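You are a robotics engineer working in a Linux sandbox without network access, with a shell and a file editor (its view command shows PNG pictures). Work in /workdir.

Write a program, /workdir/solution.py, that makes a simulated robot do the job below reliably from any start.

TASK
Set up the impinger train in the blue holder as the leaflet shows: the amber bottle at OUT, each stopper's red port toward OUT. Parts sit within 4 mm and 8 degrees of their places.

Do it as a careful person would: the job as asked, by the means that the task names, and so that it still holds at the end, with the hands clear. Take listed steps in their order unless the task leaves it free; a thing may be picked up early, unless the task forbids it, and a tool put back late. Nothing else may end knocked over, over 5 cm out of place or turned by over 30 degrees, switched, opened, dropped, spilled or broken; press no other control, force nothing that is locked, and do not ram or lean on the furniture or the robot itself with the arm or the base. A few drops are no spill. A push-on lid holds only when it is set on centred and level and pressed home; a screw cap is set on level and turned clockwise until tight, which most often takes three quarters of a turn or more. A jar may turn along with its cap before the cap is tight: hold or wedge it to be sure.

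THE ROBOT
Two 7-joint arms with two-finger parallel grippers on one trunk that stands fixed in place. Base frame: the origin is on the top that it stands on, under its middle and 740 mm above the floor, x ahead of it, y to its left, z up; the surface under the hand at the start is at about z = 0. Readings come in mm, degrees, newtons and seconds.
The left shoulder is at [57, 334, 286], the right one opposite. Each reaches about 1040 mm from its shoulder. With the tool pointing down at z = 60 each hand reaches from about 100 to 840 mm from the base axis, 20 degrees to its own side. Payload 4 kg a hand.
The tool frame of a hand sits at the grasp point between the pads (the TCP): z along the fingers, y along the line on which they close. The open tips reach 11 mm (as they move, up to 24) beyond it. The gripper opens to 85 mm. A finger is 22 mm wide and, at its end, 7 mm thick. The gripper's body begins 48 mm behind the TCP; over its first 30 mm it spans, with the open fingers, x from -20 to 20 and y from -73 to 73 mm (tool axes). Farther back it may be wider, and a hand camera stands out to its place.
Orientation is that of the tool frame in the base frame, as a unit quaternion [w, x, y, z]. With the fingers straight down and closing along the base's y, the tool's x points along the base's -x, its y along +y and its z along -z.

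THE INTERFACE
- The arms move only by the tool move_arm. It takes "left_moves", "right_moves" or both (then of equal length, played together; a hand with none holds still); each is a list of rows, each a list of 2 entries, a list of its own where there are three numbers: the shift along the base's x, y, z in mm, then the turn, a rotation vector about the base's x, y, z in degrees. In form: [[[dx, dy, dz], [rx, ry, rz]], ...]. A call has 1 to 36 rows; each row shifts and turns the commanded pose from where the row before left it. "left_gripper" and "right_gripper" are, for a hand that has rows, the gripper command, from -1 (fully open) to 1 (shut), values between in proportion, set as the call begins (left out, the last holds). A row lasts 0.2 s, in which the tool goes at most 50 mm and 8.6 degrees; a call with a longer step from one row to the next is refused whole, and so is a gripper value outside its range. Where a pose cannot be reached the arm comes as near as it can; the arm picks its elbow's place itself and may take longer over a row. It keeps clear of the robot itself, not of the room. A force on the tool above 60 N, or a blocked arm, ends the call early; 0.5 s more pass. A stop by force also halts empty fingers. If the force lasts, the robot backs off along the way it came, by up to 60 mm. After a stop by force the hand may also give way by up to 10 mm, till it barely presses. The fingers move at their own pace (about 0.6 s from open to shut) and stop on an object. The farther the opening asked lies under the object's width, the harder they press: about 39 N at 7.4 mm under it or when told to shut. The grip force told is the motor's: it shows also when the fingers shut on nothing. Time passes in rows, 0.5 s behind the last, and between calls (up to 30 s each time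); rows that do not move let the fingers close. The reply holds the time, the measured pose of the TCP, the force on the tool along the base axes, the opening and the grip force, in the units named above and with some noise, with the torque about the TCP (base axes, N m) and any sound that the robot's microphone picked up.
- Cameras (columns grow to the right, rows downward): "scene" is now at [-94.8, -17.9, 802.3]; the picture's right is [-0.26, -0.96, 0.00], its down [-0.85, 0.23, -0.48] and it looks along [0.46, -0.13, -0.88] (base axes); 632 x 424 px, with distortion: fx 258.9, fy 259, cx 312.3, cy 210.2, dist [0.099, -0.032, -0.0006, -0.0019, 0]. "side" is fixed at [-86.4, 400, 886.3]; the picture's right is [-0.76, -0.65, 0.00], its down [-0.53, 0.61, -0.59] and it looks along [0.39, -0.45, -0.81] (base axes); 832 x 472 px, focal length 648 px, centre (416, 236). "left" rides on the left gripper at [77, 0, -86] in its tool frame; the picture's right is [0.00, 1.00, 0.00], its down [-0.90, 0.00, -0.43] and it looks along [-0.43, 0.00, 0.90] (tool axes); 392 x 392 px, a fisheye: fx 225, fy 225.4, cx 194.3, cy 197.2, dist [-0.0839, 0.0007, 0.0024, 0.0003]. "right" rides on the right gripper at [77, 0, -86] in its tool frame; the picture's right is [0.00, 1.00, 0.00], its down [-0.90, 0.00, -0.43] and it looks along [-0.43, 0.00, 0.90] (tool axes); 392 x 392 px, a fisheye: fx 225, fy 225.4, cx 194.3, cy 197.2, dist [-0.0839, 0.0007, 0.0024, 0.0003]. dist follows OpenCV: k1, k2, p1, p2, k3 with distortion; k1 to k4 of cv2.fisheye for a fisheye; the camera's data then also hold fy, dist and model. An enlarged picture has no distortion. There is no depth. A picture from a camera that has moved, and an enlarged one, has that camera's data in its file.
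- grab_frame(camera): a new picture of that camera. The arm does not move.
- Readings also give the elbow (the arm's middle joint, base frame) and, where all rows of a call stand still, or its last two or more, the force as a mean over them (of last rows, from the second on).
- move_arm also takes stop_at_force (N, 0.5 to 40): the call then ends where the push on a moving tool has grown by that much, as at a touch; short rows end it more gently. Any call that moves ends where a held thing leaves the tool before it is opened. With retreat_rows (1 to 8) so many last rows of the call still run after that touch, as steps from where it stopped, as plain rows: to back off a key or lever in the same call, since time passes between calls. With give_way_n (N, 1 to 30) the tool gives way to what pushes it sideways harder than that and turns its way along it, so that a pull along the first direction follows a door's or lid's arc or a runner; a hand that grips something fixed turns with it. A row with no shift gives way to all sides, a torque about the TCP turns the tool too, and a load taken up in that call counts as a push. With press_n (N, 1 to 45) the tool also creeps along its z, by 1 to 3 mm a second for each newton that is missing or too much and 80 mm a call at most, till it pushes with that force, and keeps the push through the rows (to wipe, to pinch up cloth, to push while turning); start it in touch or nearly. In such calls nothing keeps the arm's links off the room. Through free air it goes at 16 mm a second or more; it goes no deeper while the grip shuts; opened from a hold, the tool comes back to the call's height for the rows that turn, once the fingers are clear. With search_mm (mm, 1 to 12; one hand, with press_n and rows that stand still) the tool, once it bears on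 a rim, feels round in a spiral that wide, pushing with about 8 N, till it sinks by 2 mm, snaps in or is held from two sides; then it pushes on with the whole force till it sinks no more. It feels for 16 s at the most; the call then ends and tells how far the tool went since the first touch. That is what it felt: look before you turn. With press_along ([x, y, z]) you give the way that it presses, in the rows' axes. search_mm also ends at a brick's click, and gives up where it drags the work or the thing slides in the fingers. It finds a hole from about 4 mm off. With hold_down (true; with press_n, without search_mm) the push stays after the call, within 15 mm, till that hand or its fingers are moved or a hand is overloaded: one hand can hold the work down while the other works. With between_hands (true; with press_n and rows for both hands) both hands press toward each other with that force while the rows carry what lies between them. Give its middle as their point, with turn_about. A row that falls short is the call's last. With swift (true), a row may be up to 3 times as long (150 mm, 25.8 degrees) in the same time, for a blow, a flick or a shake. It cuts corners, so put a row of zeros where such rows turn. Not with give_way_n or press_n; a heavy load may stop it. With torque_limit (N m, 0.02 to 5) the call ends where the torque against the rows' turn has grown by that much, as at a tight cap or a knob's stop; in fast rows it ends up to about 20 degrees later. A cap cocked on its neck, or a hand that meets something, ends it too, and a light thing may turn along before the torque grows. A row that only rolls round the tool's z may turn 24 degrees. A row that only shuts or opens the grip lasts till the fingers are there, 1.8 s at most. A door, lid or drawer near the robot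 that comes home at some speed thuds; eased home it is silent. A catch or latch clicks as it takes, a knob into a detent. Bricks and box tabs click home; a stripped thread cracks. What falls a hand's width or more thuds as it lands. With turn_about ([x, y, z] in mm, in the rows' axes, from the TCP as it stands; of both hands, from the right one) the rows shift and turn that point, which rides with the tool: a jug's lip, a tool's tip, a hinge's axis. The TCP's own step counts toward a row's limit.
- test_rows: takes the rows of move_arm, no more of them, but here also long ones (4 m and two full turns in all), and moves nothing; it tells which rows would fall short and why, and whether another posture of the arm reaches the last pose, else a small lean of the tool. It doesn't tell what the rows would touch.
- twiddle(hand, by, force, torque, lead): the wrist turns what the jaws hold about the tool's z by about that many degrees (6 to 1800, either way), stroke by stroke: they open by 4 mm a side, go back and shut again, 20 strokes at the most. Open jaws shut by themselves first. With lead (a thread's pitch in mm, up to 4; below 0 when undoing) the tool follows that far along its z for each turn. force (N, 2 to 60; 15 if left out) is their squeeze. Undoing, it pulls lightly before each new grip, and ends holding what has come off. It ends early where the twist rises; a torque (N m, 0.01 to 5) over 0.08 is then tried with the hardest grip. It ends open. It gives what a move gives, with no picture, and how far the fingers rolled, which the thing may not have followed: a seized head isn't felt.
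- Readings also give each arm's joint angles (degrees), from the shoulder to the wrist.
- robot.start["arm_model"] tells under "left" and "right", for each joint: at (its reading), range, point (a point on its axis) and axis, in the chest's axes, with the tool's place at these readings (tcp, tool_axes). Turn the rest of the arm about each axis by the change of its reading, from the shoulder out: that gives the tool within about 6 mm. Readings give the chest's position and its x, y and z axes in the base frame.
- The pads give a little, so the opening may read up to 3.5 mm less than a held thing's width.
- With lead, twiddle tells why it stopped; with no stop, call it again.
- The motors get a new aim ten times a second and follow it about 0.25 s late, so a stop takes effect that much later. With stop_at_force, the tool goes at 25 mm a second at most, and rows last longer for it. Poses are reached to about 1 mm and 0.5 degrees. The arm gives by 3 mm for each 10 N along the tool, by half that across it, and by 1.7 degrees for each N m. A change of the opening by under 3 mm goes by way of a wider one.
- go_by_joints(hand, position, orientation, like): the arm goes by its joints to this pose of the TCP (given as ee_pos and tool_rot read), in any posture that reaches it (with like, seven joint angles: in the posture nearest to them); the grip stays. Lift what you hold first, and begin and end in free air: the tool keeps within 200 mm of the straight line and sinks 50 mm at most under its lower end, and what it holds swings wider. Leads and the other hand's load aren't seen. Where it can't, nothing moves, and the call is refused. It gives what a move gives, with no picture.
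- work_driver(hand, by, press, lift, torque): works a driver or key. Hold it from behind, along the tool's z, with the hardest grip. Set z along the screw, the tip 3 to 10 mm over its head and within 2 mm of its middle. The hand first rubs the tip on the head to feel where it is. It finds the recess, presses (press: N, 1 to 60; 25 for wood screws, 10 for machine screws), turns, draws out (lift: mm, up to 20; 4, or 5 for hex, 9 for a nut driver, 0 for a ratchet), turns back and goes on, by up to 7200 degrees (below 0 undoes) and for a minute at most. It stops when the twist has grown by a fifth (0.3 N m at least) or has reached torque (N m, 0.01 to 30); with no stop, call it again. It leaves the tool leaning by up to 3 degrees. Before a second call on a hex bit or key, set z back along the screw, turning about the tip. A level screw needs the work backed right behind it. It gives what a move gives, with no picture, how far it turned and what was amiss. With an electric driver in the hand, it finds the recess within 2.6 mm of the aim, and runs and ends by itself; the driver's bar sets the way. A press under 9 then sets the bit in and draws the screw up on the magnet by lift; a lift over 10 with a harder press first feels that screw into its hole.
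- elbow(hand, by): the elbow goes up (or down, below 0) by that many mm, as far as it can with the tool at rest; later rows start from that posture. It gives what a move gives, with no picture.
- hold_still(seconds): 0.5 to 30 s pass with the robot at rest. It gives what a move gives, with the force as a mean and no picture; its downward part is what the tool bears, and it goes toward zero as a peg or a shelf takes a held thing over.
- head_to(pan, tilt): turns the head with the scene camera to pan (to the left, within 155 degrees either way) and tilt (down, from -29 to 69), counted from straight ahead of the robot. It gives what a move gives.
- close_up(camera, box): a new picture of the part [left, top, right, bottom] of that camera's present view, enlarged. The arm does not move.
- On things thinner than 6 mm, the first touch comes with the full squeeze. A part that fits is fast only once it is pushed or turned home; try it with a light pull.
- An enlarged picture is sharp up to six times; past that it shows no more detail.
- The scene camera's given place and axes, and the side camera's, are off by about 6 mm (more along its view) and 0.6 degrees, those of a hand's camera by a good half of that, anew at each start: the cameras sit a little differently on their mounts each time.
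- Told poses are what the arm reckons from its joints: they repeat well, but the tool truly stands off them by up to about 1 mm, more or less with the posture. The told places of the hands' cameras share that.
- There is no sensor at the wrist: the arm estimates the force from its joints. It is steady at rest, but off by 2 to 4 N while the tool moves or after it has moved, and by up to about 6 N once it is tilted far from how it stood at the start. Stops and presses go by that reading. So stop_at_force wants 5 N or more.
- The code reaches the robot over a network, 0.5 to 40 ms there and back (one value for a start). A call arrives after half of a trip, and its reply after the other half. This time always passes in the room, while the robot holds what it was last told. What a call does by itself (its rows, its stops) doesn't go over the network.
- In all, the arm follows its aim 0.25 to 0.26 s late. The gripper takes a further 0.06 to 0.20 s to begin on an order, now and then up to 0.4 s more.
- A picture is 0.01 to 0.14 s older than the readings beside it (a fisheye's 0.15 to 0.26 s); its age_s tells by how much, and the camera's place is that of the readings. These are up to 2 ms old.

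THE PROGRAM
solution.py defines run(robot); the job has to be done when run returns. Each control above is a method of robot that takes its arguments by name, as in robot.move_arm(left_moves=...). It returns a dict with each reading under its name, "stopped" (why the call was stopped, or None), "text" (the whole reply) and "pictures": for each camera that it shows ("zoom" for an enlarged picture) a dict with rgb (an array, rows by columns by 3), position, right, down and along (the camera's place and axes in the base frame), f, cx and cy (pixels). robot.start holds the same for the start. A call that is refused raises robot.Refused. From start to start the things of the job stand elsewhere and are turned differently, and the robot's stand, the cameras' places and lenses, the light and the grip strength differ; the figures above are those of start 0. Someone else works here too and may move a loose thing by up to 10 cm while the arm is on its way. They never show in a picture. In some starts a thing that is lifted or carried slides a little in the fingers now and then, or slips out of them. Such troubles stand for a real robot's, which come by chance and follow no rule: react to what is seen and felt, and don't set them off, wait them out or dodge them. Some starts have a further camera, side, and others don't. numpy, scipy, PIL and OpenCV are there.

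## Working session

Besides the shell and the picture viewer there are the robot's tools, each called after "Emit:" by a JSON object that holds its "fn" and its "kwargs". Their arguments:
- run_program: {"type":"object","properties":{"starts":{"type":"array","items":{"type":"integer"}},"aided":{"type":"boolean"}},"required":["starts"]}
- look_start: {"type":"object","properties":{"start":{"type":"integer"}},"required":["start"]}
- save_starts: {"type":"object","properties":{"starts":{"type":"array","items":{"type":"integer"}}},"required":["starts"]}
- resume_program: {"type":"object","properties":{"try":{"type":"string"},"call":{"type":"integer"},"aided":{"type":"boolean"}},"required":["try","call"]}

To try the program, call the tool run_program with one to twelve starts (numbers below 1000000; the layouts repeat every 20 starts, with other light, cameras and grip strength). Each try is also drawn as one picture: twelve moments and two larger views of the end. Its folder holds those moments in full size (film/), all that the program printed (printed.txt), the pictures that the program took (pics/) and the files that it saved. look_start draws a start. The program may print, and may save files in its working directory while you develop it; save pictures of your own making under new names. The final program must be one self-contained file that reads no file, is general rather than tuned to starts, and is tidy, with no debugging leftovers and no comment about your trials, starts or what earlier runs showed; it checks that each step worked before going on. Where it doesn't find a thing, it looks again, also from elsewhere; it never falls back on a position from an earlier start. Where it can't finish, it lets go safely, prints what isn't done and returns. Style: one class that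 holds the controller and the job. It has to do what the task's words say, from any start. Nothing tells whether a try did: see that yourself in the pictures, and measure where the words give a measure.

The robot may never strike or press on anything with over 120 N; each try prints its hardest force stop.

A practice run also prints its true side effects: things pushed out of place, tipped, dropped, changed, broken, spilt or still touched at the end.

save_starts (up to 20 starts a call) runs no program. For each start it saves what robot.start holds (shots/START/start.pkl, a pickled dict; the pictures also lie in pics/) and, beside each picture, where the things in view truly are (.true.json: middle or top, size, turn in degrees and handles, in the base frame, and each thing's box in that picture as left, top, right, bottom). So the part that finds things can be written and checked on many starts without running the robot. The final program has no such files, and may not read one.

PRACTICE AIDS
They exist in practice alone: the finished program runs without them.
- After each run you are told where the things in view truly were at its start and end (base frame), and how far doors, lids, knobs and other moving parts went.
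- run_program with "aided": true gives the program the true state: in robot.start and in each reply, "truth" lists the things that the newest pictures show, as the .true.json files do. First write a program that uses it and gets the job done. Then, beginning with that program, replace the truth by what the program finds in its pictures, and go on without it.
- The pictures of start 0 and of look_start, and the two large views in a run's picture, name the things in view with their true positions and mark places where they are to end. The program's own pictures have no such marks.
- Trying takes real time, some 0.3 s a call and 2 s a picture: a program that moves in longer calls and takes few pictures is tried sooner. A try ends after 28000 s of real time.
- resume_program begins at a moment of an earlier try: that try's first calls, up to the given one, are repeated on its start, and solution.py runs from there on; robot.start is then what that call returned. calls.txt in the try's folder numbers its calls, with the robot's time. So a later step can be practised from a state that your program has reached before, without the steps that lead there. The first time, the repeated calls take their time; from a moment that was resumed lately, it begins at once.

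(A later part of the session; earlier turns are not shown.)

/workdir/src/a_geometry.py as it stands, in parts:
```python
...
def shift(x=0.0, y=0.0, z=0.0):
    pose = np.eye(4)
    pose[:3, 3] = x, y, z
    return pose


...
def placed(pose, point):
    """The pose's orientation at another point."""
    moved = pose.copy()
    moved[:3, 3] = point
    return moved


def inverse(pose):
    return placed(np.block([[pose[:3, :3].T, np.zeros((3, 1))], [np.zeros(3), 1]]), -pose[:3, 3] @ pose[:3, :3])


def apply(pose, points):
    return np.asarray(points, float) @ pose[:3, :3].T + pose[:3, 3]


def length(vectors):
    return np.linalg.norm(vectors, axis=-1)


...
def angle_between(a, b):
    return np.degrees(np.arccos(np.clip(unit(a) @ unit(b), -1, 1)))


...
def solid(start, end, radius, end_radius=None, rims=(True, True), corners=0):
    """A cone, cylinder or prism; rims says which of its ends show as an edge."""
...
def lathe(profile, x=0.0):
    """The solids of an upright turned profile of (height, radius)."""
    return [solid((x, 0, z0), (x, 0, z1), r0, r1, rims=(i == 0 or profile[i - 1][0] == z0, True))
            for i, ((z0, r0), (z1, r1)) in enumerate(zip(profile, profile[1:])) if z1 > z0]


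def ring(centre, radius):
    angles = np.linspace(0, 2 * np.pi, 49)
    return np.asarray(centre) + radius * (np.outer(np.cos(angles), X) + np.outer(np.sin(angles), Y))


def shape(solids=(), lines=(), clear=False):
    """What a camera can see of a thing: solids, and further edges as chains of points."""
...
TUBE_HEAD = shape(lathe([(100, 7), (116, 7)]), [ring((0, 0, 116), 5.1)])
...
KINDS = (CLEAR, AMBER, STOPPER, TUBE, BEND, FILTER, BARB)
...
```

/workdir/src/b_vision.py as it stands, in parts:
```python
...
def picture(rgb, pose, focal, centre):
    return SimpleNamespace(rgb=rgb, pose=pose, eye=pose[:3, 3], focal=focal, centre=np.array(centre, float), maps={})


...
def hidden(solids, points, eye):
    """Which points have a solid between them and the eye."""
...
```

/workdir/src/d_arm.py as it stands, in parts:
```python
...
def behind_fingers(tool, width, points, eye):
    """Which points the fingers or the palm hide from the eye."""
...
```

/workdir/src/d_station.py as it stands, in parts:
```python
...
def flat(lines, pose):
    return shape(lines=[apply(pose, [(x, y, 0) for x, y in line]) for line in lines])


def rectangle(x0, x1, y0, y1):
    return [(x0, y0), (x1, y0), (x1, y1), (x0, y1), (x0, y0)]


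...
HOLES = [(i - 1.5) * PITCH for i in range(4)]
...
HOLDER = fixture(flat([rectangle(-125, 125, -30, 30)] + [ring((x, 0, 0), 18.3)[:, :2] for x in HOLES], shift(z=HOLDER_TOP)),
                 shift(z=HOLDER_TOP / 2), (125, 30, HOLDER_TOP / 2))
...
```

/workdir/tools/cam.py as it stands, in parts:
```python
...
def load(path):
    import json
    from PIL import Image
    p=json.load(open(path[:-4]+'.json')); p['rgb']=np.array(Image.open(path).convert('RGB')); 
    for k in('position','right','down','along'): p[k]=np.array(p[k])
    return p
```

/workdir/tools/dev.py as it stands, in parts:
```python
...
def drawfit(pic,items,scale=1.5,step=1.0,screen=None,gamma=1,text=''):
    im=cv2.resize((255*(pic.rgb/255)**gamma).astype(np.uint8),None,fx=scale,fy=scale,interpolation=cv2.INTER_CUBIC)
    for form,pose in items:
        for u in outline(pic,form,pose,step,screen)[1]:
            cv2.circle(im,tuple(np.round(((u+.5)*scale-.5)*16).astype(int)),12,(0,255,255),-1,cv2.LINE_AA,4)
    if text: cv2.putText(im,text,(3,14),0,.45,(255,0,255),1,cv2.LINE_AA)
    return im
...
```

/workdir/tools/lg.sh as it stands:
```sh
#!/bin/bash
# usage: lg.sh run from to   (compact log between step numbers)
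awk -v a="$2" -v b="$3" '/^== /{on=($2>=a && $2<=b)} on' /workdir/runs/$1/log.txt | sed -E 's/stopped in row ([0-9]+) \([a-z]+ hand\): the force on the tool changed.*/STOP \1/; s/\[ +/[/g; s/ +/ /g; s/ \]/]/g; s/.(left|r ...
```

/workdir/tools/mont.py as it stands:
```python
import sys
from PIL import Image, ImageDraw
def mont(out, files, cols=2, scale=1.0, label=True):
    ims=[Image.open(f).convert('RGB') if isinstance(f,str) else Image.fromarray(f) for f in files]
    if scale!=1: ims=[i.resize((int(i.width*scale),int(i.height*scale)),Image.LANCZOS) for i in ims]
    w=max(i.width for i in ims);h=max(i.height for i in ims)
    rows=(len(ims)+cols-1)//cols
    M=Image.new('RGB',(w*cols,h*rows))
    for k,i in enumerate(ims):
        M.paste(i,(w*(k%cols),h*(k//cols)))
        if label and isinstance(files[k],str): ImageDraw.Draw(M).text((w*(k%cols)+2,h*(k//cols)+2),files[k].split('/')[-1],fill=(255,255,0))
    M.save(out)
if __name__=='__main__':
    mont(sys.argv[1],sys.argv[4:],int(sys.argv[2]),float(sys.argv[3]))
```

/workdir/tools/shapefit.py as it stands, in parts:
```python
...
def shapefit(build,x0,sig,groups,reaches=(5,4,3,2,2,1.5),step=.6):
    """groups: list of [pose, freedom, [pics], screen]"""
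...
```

```bash
cd /workdir; cat > tools/fv.py <<'EOF'
exec(open('tools/dev.py').read())
from PIL import Image
FORMS={k.name:k.form for k in KINDS}; FORMS['head']=TUBE_HEAD; FORMS['holder']=HOLDER.form; KN={k.name:k for k in KINDS}
_D={}
def dev(run):
    if run not in _D: _D[run]=pickle.load(open(f'/workdir/runs/{run}/dev.pkl','rb'))
    return _D[run]
def rgbof(run,n):
    f=glob.glob(f'/workdir/runs/{run}/pics/{n:03d}_zoom.png') or glob.glob(f'/workdir/runs/{run}/pics/{n+1:03d}_zoom.png')
    return np.array(Image.open(f[0]).convert('RGB'))
def fits(run,n): return [f for f in dev(run)['fits'] if f['n'][-1]==n]
def picof(run,n):
    f=fits(run,n)[0]; p=picture(np.array(Image.open(f'/workdir/runs/{run}/pics/{n+OFF:03d}_zoom.png').convert('RGB')),*f['cams'][-1]); return p
OFF=1
def screen_of(f,extra=()):
    def hides(points,eye):
        c=behind_fingers(f['tool'],f['width'],points,eye)
        for name,pose in extra: c|=hidden(KN[name].form.opaque,apply(inverse(pose),points),apply(inverse(pose),eye))
        return c
    return hides
def show(run,n,scale=1.25,draw=True):
    pic=picof(run,n); F=fits(run,n)
    if F[0]['name']=='note': return drawfit(pic,[(FORMS[a],p) for a,p,s in F[0]['finds']]*draw,scale,2.5,text=f'{n}')
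    return drawfit(pic,[(FORMS[f['name']],f['pose']) for f in F]*draw,scale,1.5,screen_of(F[0]),.8,f'{n} '+' '.join(f"{f['score']:.2f}" for f in F))
if __name__=='__main__':
    ims=[]; draw=True
    for a in sys.argv[1:]:
        if a=='raw': draw=False
        elif '_' in a: run=a
        else: ims.append(show(run,int(a),draw=draw))
    mont('tmp/a.png',ims,4)
EOF
ls runs/007_start0/pics | grep png | sed -n '30,45p' | tr '\n' ' '; python3 tools/fv.py 007_start0 146 148 427 429 007_start6 71 73 170 172 273 275 373 375
```

```text
059_zoom.png 061_zoom.png 064_zoom.png 066_zoom.png 069_zoom.png 072_zoom.png 074_zoom.png 077_zoom.png 086_zoom.png 088_zoom.png 098_zoom.png 100_zoom.png 103_zoom.png 105_zoom.png 114_zoom.png 117_zoom.png Traceback (most recent call last):
  File "/workdir/tools/fv.py", line 30, in <module>
    else: ims.append(show(run,int(a),draw=draw))
                     ~~~~^^^^^^^^^^^^^^^^^^^^^^
  File "/workdir/tools/fv.py", line 22, in show
    pic=picof(run,n); F=fits(run,n)
  File "/workdir/tools/fv.py", line 13, in picof
    f=fits(run,n)[0]; p=picture(np.array(Image.open(f'/workdir/runs/{run}/pics/{n+OFF:03d}_zoom.png').convert('RGB')),*f['cams'][-1]); return p
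                                         ~~~~~~~~~~^^^^^^^^^^^^^^^^^^^^^^^^^^^^^^^^^^^^^^^^^^^^^^^^^^
    fp = builtins.open(filename, "rb")
FileNotFoundError: [Errno 2] No such file or directory: '/workdir/runs/007_start0/pics/149_zoom.png'
```

View /workdir/tmp/a.png

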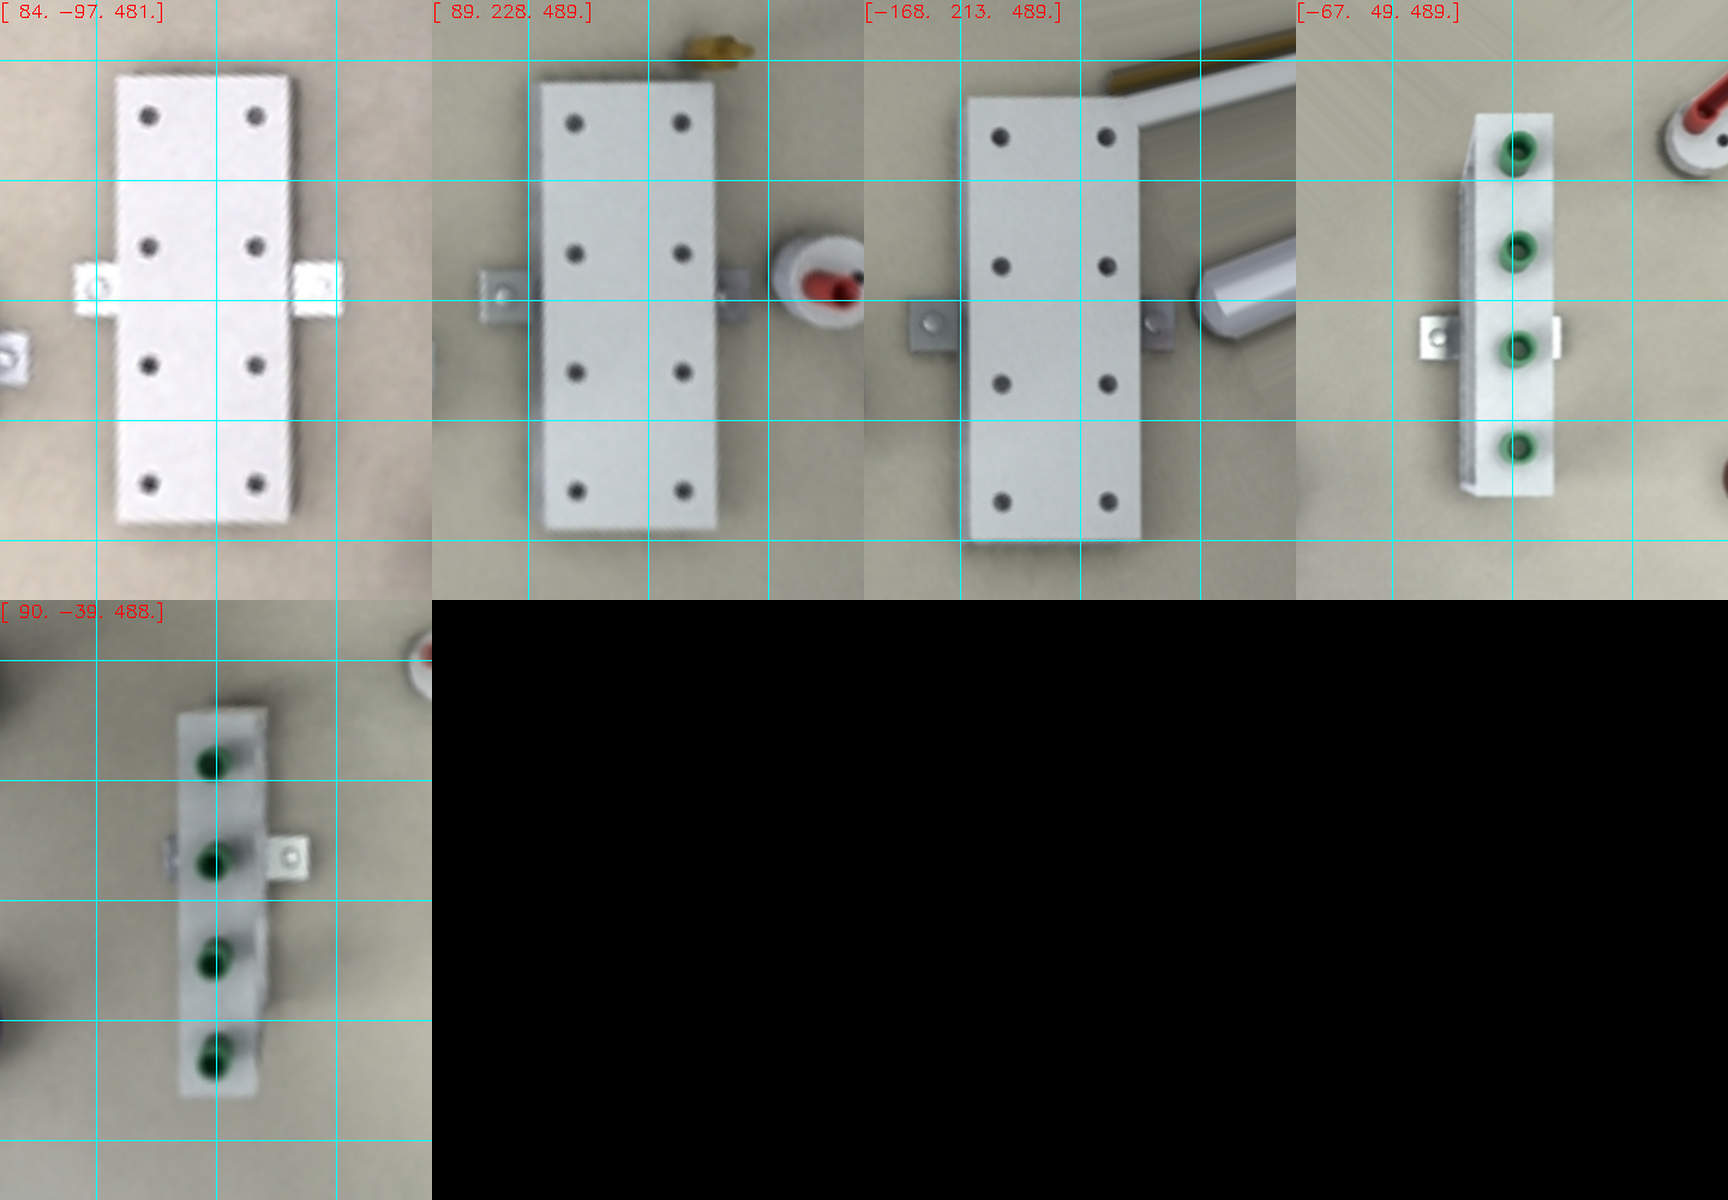

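```bash
cd /workdir; python3 - <<'EOF'
s=open('tools/fv.py').read()
a=s.index('def rgbof'); b=s.index('def fits')
s=s[:a]+'''_Z={}
def rgbof(run,n):
    if run not in _Z: _Z[run]=dict(zip([c[0] for c in dev(run)['calls'] if c[1]=='close_up'],sorted(glob.glob(f'/workdir/runs/{run}/pics/*_zoom.png'),key=lambda f:int(f.split('/')[-1].split('_')[0]))))
    return np.array(Image.open(_Z[run][n]).convert('RGB'))
'''+s[b:]
s=s.replace("np.array(Image.open(f'/workdir/runs/{run}/pics/{n+OFF:03d}_zoom.png').convert('RGB'))","rgbof(run,n)")
open('tools/fv.py','w').write(s)
EOF
ls runs/007_start0/pics/*zoom.png | wc -l; grep -c close_up runs/007_start0/calls.txt; python3 tools/fv.py 007_start0 146 148 427 429 007_start6 71 73 170 172 273 275 373 375 && echo ok
```

```text
134
134
ok
```

View /workdir/tmp/a.png

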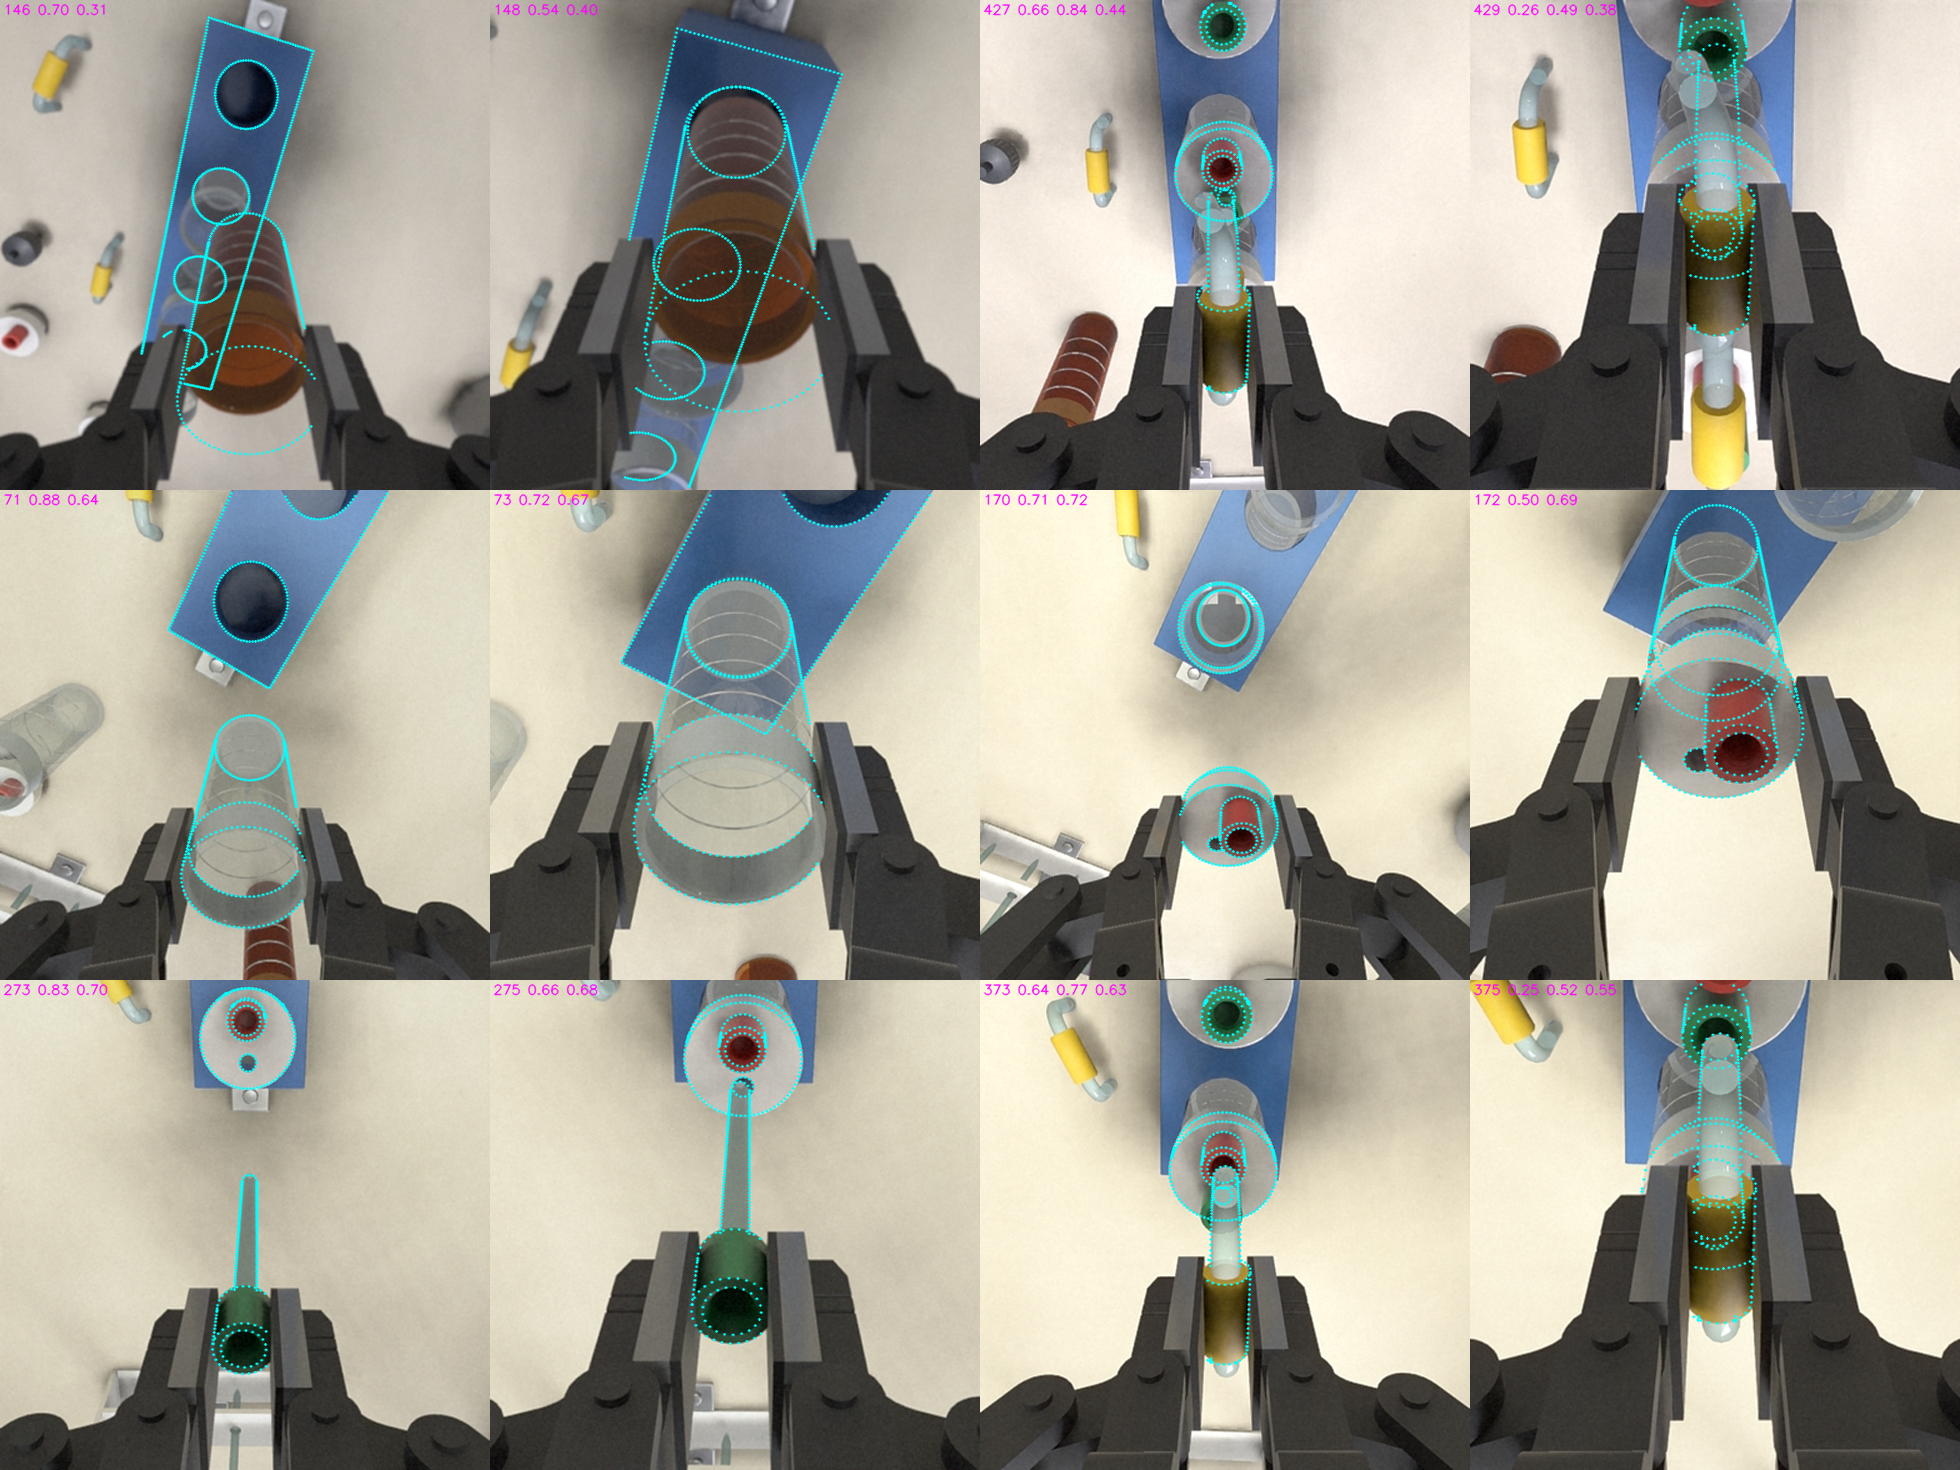

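```bash
cd /workdir; cat > tools/slides.py <<'EOF'
exec(open('tools/dev.py').read())
def toolof(r,h):
    p=shift(*r[h+'_ee_pos']); p[:3,:3]=Rotation.from_quat(np.roll(r[h+'_tool_rot'],-1)).as_matrix(); return p
for run in sys.argv[1:]:
    D=pickle.load(open(f'runs/{run}/dev.pkl','rb')); cur=None; ncar=0; out=[]
    for n,c,k,r in D['calls']:
        if c!='move_arm' or 'truth' not in r: continue
        h='left' if 'left_moves' in k else 'right'; T=toolof(r,h)
        if r[h+'_grip_force']<8 or r[h+'_width']<3:
            if cur and cur['free'] and h+'_gripper' not in k: out.append(f"{cur['name']} LOST call {n} at {T[:3,3]} {r['stopped']}")
            cur=None; continue
        near=[t for t in r['truth'] if length(np.array(t['centre'])-T[:3,3])<85 and abs(apply(inverse(T),t['centre'])[1])<9 and (not cur or t['name']==cur['name'])]
        if not near: continue
        t=min(near,key=lambda t:length(np.array(t['centre'])-T[:3,3]-(0 if not cur else T[:3,:3]@cur['p']))); p=apply(inverse(T),t['centre'])
        if cur is None: cur=dict(name=t['name'],p=p,tilt=t['tilt'],free=True,T=T); ncar+=1; continue
        if 'stop_at_force' in k or 'press_n' in k: cur['free']=False
        dt=angle_between(T[:3,2],cur['T'][:3,2])
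        if cur['free'] and (length(p-cur['p'])>1.9 or abs(t['tilt']-cur['tilt'])>2+dt): out.append(f"{t['name']} call {n} rows {len(k[h+'_moves'])} slide {p-cur['p']} tilt {cur['tilt']}->{t['tilt']} grip {r[h+'_grip_force']}")
        cur.update(p=p,tilt=t['tilt'],T=T)
    print(run,ncar,'carries'); [print('   ',o) for o in out]
EOF
python3 tools/slides.py 007_start0 007_start6; tools/lg.sh 007_start0 14 16 | grep -v ' [lr] 2 ' | cut -c1-150 | head -32
```

```text
007_start0 15 carries
    amber impinger bottle call 144 rows 8 slide [-0.9   0.35 17.  ] tilt 0->1 grip 38.6
    amber impinger bottle call 147 rows 15 slide [-3.05 -0.29 -0.74] tilt 1->4 grip 38.6
    amber impinger bottle call 150 rows 4 slide [ 2.33 -0.5  -5.5 ] tilt 5->5 grip 38.3
    amber impinger bottle call 151 rows 3 slide [ 1.74 -0.   -3.37] tilt 5->4 grip 38.8
    glass bend call 426 rows 24 slide [ 0.21 -2.22 -1.31] tilt 0->9 grip 30.7
007_start6 15 carries
== 15 inlet filter try 1 real 1300 cpu 96
471 t894 r 7 [135.7 74.8 -11.7] {g-0.41} -> [440.3 -42.2 247.4] F [-1.9 -0.3 0.7] w 59.5 0.0 stops so far: 1, the hardest at 64 N
 note #472 glass(386,-56):72 inlet(446,-61):67 glass_L(447,-130):67
 take inlet filter [446 -61.2 0] right cost 41 lean 0/0 w 22.5 direct True
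473 t901 r 7 [5.7 -19 -166.2] {g0.14} -> [446.5 -61.4 80.8] F [-1.6 -1.9 0.7] w 36.8 0.0 stops so far: 1, the hardest at 64 N
 fit #474 inlet filter s 0.71 d [-0.4 0 0] r [0 0 0] c [445.6 -61.1 23] err [0.6 0.9 0] yaw 0.0/58.0 tilt 0.0/0
476 t905 r 11 [0.1 -0.1 -40.5] {saf9} -> [445.3 -61.3 41.1] F [-1.6 -0.8 -0.6] w 36.8 0.1 stops so far: 1, the hardest at 64 N
 fit #477 inlet filter s 0.61 d [0 0.1 0] r [0 0 0] c [445.6 -61 23] err [0.6 1 0] yaw 0.0/58.0 tilt 0.0/0
482 t910 r 4 [0 0 0] {g0.68} -> [445.9 -61.4 41.1] F [-1.2 -1.7 0.3] w 22.7 38.4 stops so far: 1, the hardest at 64 N
483 t912 r 6 [0 0 39] -> [445.5 -61.9 80.5] F [-0.9 -1.1 0.3] w 22.7 38.6 stops so far: 1, the hardest at 64 N
484 t915 r 12 [-142.4 104.5 107.6] -> [302.9 42.6 187.6] F [-0.7 0.5 0.5] w 22.7 38.2 stops so far: 1, the hardest at 64 N
 fit #485 head s 0.76 d [-1.9 -0.3 0] r [0 0 0] c [315 -7.9 74] err [1 1.1 -2] yaw -104.8/-14.0 tilt 0.0/0
 fit #485 inlet filter s 0.58 d [0.5 -0.8 -1.2] r [0.4 -1.8 0] c [303.3 44.2 168.3] err [0.3 2.2 -1.7] yaw -0.1/58.0 tilt 1.5/0
486 t917 r 8 [11.6 -51.6 -8.3] -> [314.3 -8.9 179.8] F [-2.3 0.6 0.6] w 22.7 38.2 stops so far: 1, the hardest at 64 N
 fit #487 head s 0.42 d [-0.4 0.9 0] r [0 0 0] c [314.6 -7 74] err [0.6 2 -2] yaw -104.8/-14.0 tilt 0.0/0
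 fit #487 inlet filter s 0.50 d [0.4 0 -0.2] r [0.1 1.8 0] c [314.8 -7.9 160.3] err [0.8 2.1 -0.7] yaw -0.1/58.0 tilt 1.6/1
492 t924 r 12 [0 0 -22] {saf12} -> [314 -8.6 163.3] F [-1.4 -1.1 -0.2] w 22.7 38.3 STOP 12
493 t941 r 3 [0 0 0] {'press_n': 15, 'search_mm': 3} -> [316.8 -8.7 163.2] F [-3 -0.5 9.6] w 22.7 38.6 the right tool went since the first touch: [2.3
494 t943 r 5 [0 0 16.3] -> [316.5 -9.6 175.6] F [-1.6 -1.4 0.1] w 22.7 38.5 stops so far: 1, the hardest at 64 N
 fit #495 head s 0.44 d [1 0.4 0] r [0 0 0] c [315.6 -6.6 74] err [0.6 2.4 -2] yaw -104.8/-10.0 tilt 0.0/0
 fit #495 inlet filter s 0.49 d [0.3 -0.2 0.3] r [0 0.1 0] c [317 -7.8 156.4] err [1 2.2 -0.6] yaw 0.2/58.0 tilt 0.3/0
496 t944 r 3 [-1.4 1.1 3.6] -> [315.6 -8.5 179.1] F [-1.9 -2.5 1] w 22.7 38.5 stops so far: 1, the hardest at 64 N
500 t950 r 12 [0 0 -22] {saf12} -> [315.6 -7.9 163.3] F [-2.4 -3.2 1.8] w 22.7 38.4 STOP 12
501 t967 r 3 [0 0 0] {'press_n': 15, 'search_mm': 3} -> [318.4 -7.5 163.2] F [-4.2 -0.6 9.6] w 22.7 38.4 the right tool went since the first touch: [2
502 t969 r 5 [0 0 16] -> [317.8 -9.4 175.6] F [-1.7 -1.5 0.3] w 22.7 38.7 stops so far: 1, the hardest at 64 N
 fit #503 head s 0.41 d [0.1 -0.5 0] r [0 0 0] c [315.7 -7.2 74] err [0.7 1.8 -2] yaw -104.8/-9.0 tilt 0.0/0
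 fit #503 inlet filter s 0.47 d [-0.4 0.3 0.3] r [0 0 0] c [318.1 -8 156.7] err [0.1 1 -1.3] yaw 0.1/58.0 tilt 0.1/0
504 t970 r 3 [-2.4 0.8 3.3] -> [315.7 -7.9 178.7] F [-0.7 -0.6 0.4] w 22.7 38.4 stops so far: 1, the hardest at 64 N
508 t976 r 12 [0 0 -22] {saf12} -> [315.9 -8 163.2] F [-2.3 -2.3 1.5] w 22.7 38.4 STOP 12
509 t993 r 3 [0 0 0] {'press_n': 15, 'search_mm': 3} -> [317.8 -8.3 163] F [-3.2 -1 7.7] w 22.7 38.4 the right tool went since the first touch: [1.9, 
510 t994 r 5 [0 0 15.9] -> [318 -9.3 176.1] F [-1.2 -0.1 0.7] w 22.7 37.9 stops so far: 1, the hardest at 64 N
 !! RuntimeError('the inlet filter does not go in')
```

```bash
cd /workdir; python3 - <<'EOF'
exec(open('tools/fv.py').read().split("if __name__")[0])
D=dev('007_start0')
print([(f['n'][-1],f['name']) for f in D['fits'] if f['name']=='inlet filter'][:6])
ims=[]
for run,n in (('007_start6',124),('007_start0',138),('007_start6',365),('007_start6',420),('007_start6',265),('007_start6',180))+tuple(('007_start0',f['n'][-1]) for f in D['fits'] if f['name']=='inlet filter')[:3]:
    im=rgbof(run,n); ims.append(cv2.resize((255*(im/255)**.7).astype(np.uint8),None,fx=1.6,fy=1.6,interpolation=cv2.INTER_CUBIC))
mont('tmp/a.png',ims,3)
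EOF
```

```text
[(474, 'inlet filter'), (477, 'inlet filter'), (485, 'inlet filter'), (487, 'inlet filter'), (495, 'inlet filter'), (503, 'inlet filter')]
```

View /workdir/tmp/a.png

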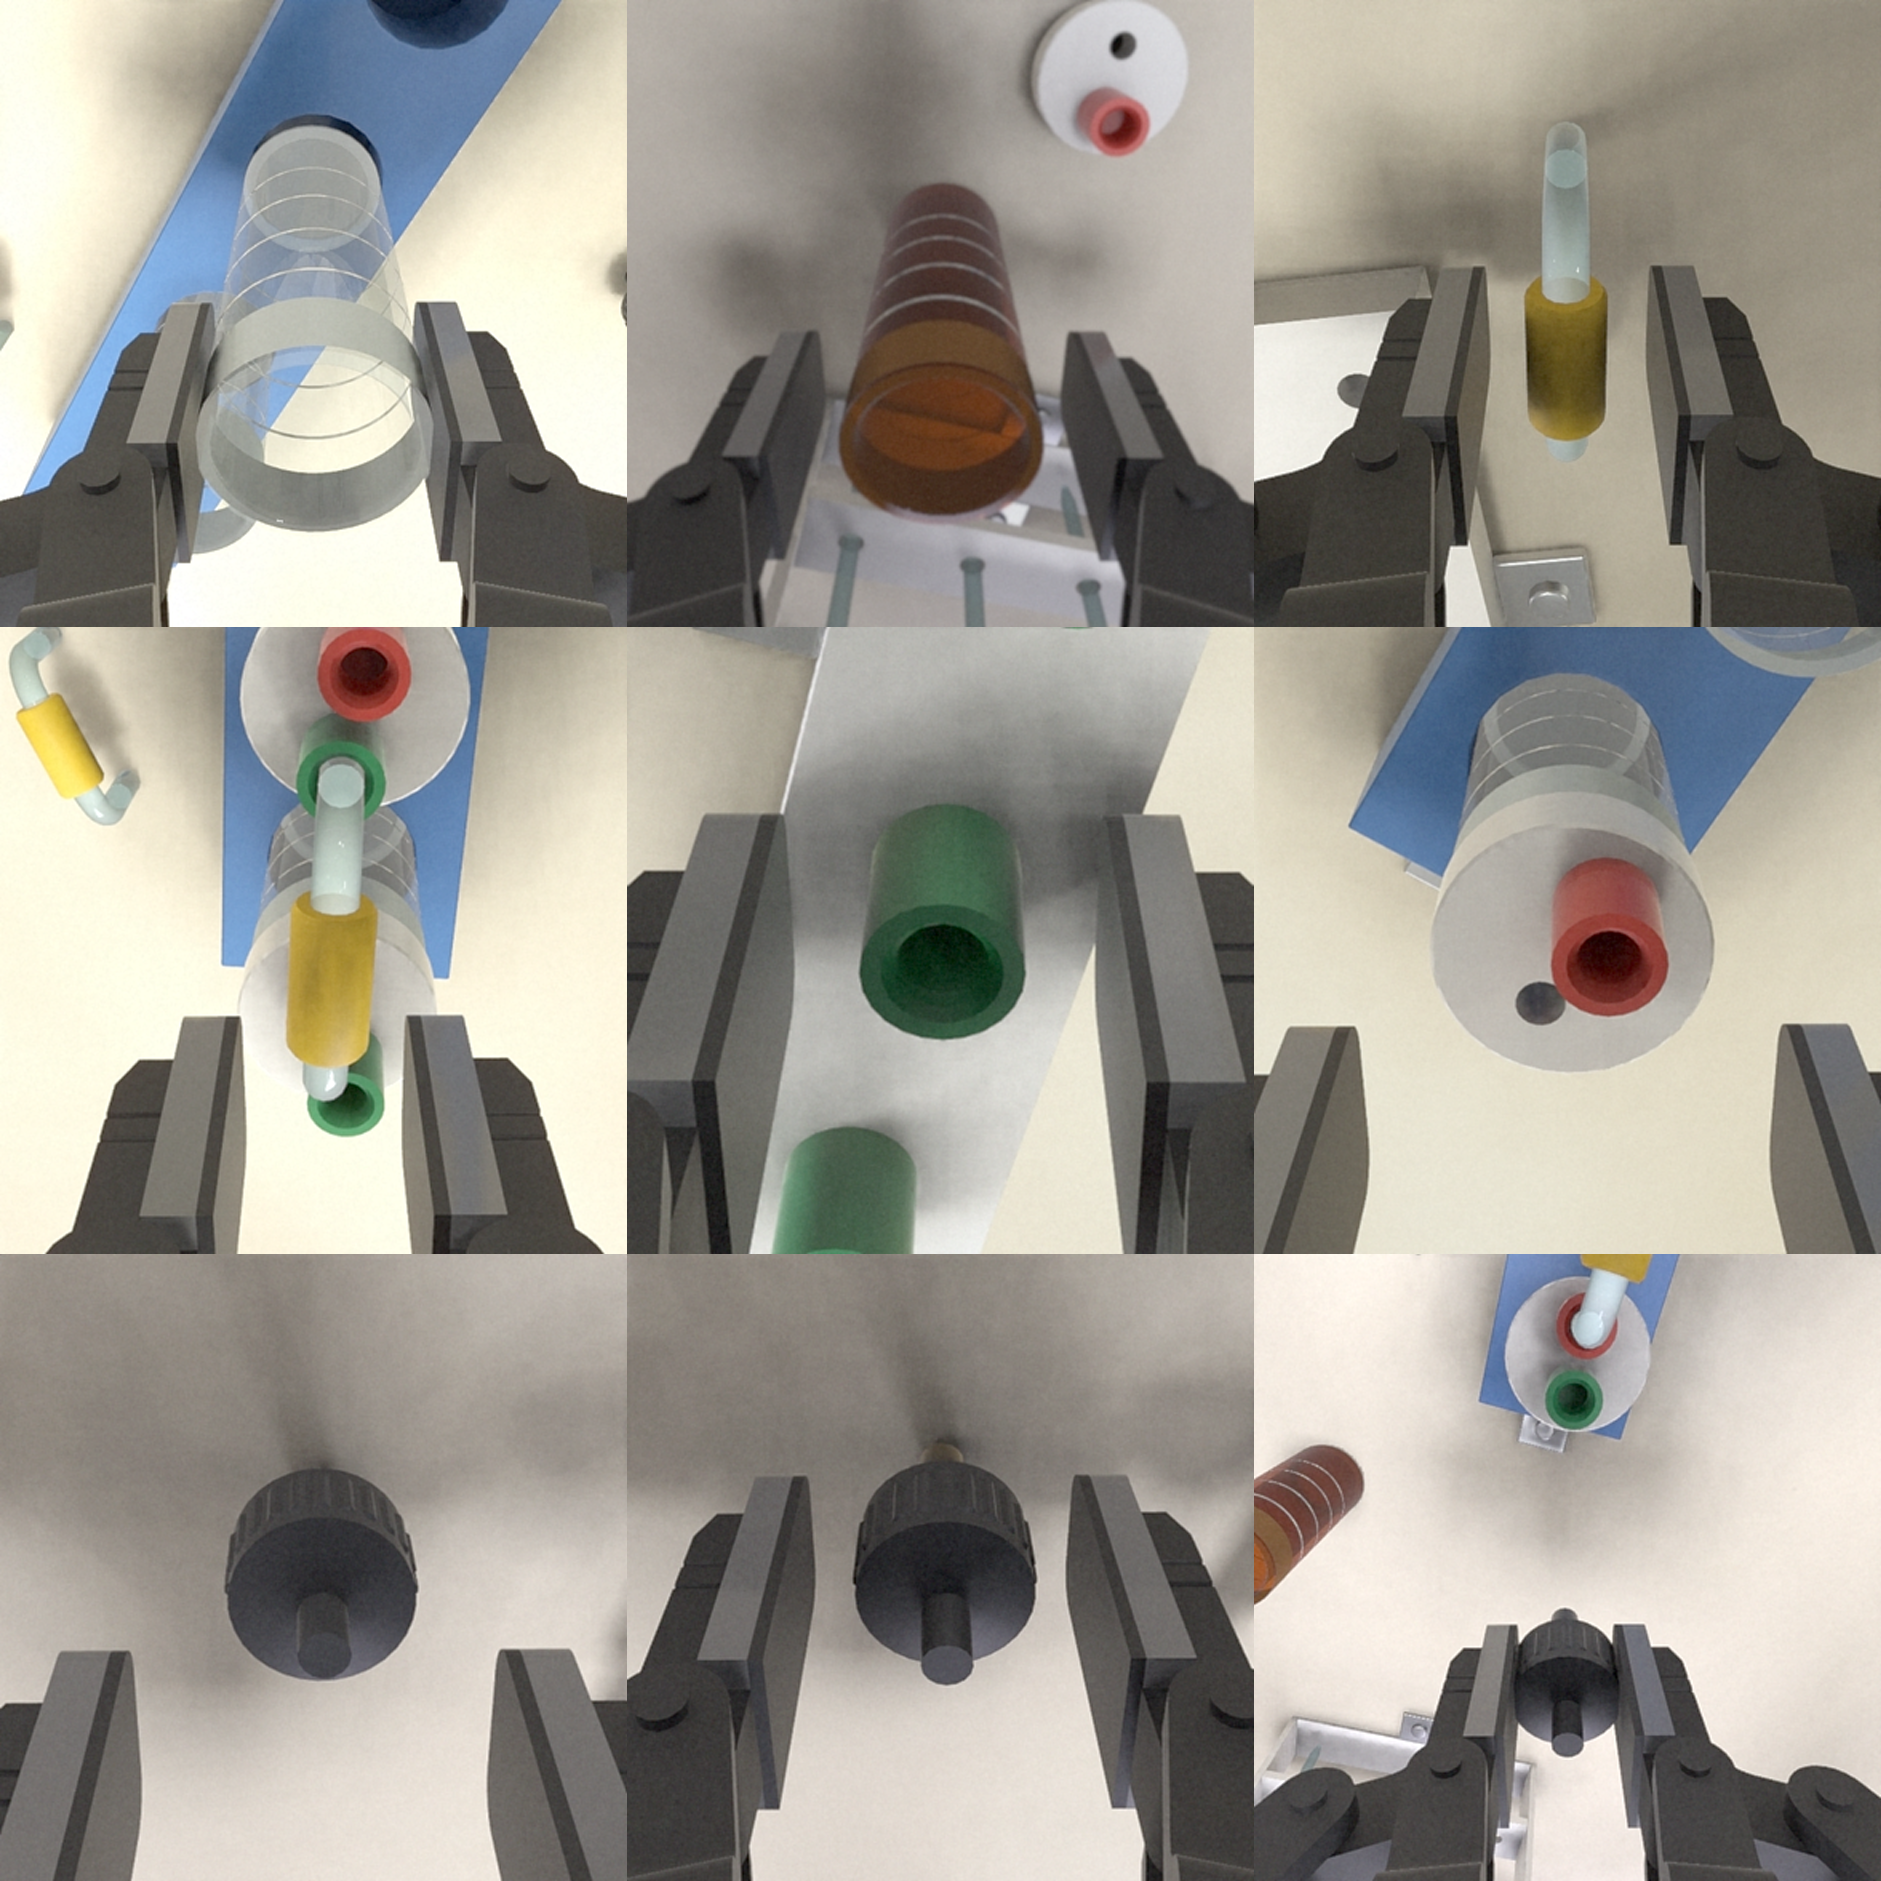

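```bash
cd /workdir; cat > tools/t14.py <<'EOF'
exec(open('tools/fv.py').read().split("if __name__")[0])
exec(open('tools/shapefit.py').read().split("if __name__")[0].split('\n',1)[1])
def G(run,ns,name,free,z=None):
    f=[x for x in fits(run,ns[-1]) if x['name']==name][0]; scr=[(picof(run,n),screen_of(fits(run,n)[0])) for n in ns]
    def screen(points,eye): return next(s for p,s in scr if p.eye is eye)(points,eye)
    return [f['pose'] if z is None else placed(f['pose'],[*f['pose'][:2,3],z]),free,[p for p,s in scr],screen]
def pairs(name,runs=('007_start0','007_start6')):
    for run in runs:
        F=dev(run)['fits']
        for a,b in zip(F,F[1:]):
            if a['name']==b['name']==name and a.get('held') is None and b.get('held') is None and a['step']==b['step'] and a['score']>.55 and b['score']>.55 and a['pose'][2,3]<7 and b['tool'][2,3]<a['tool'][2,3]-30: yield run,[a['n'][0],b['n'][0]]
if __name__=='__main__':
    ims=[]
    def holder(z,r,L,W): return flat([rectangle(-L,L,-W,W)]+[ring((x,0,0),r)[:,:2] for x in HOLES],shift(z=z))
    GG=[G(r,ns,'holder',[2,2,0,0,0,1]) for r,ns in(('007_start6',[71]),('007_start6',[96]),('007_start6',[122]),('007_start0',[71]),('007_start0',[95]),('007_start0',[121]))]
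    f=shapefit(holder,[41,18.3,125,30],[3,.5,.01,.01],GG)
    def bottle(zb,r,ri,g0,gp): return shape(lathe([(0,r),(100,r)]),[ring((0,0,zb),r),ring((0,0,100),ri)]+[ring((0,0,g0+k*gp),r) for k in range(4)],clear=True)
    for nm in('clear bottle','amber bottle'):
        GG=[G(r,ns,nm,[2,2,0,0,0,0]) for r,ns in pairs(nm)]
        f=shapefit(bottle,[87,18,15.5,31,15],[1,.3,.5,2,.5],GG); ims+=[drawfit(GG[0][2][1],[(f,GG[0][0])],1.5,1.5,GG[0][3],.7)]
    def bend(rs,hl,zs,zl,rl,R):
        solids=[solid((-hl,0,zs),(hl,0,zs),rs)]; L=[]
        for side in(-1,1):
            arc=np.radians([0,22.5,45,67.5,90]); spine=[(side*22.5,0,1.5)]+[(side*(22.5-R+R*np.cos(a)),0,zs-R+R*np.sin(a)) for a in arc]+[(side*hl,0,zs)]
            solids+=lathe([(0,rl-1),(1.5,rl)],side*22.5)+[solid(a,b,rl,rims=(False,False)) for a,b in zip(spine,spine[1:])]
        return shape(solids)
    GG=[G(r,ns,'glass bend',[2,2,0,0,0,3]) for r,ns in pairs('glass bend')]
    f=shapefit(bend,[6.1,12,34,20,3.5,10],[.3,.5,.01,1,.3,.01],GG); ims+=[drawfit(p,[(f,GG[0][0])],1.5,1,GG[0][3],.7) for p in GG[0][2]]
    def filt(z0,z1,r,z2,rn,zt,rs): return shape(lathe([(z0,r),(z1,r),(z2,rn),(zt,rn)])+lathe([(0,rs-1),(1.5,rs),(14,rs),(z0,r)]))
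    GG=[G(r,ns,'inlet filter',[2,2,0,0,0,0]) for r,ns in pairs('inlet filter')]
    f=shapefit(filt,[19,34.5,11.2,37.5,3,46,3.5],[2,2,.3,2,.3,.01,.3],GG); ims+=[drawfit(p,[(f,GG[0][0])],1.5,1,GG[0][3],.6) for p in GG[0][2]]
    mont('tmp/a.png',ims,3)
EOF
python3 tools/t14.py
```

```text
x [ 42.93  18.42 124.99  30.  ] sd [0.07 0.02 0.01 0.01]
   [ 313.9  -110.72    0.  ] [  0.    0.  -90.1] [0.92]
   [ 313.82 -111.19    0.  ] [ -0.     0.   -89.91] [0.92]
   [ 315.69 -109.7     0.  ] [  0.     0.   -89.98] [0.87]
   [ 315.43 -110.65   -0.  ] [ -0.    -0.   -89.97] [0.88]
   [ 315.29 -110.6    -0.  ] [ -0.    -0.   -89.93] [0.85]
   [ 315.67 -110.87    0.  ] [  0.     0.   -89.98] [0.83]
x [86.15 18.1  15.67 31.11 15.12] sd [0.04 0.01 0.02 0.08 0.03]
   [206.34  27.    -0.  ] [0. 0. 0.] [0.46, 0.49]
   [381.78  98.64  -0.  ] [-0.  0.  0.] [0.51, 0.47]
   [118.77 170.75   0.  ] [-0.  0.  0.] [0.5, 0.49]
x [85.93 18.02 15.46 32.45 14.94] sd [0.05 0.01 0.02 0.08 0.03]
   [399.55 169.68  -0.  ] [ 0. -0. -0.] [0.54, 0.48]
   [189.07 177.     0.  ] [-0.  0. -0.] [0.59, 0.59]
x [ 6.12 11.92 34.   20.    3.46 10.  ] sd [0.01 0.02 0.01 1.   0.01 0.01]
   [ 430.38 -184.16   -0.  ] [-0.   -0.   69.55] [0.44, 0.53]
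   [ 449.67 -536.25    0.  ] [ 0.   -0.   42.84] [0.61, 0.71]
   [ 438.85 -399.1     0.  ] [ -0.    -0.   173.18] [0.79, 0.78]
   [387.19 -39.56  -0.  ] [  0.    -0.   116.44] [0.56, 0.64]
x [20.09 34.11 11.41 37.11  2.97 46.    3.34] sd [0.1  0.07 0.02 0.12 0.03 0.01 0.08]
   [445.64 -61.19   0.  ] [0. 0. 0.] [0.76, 0.73]
```

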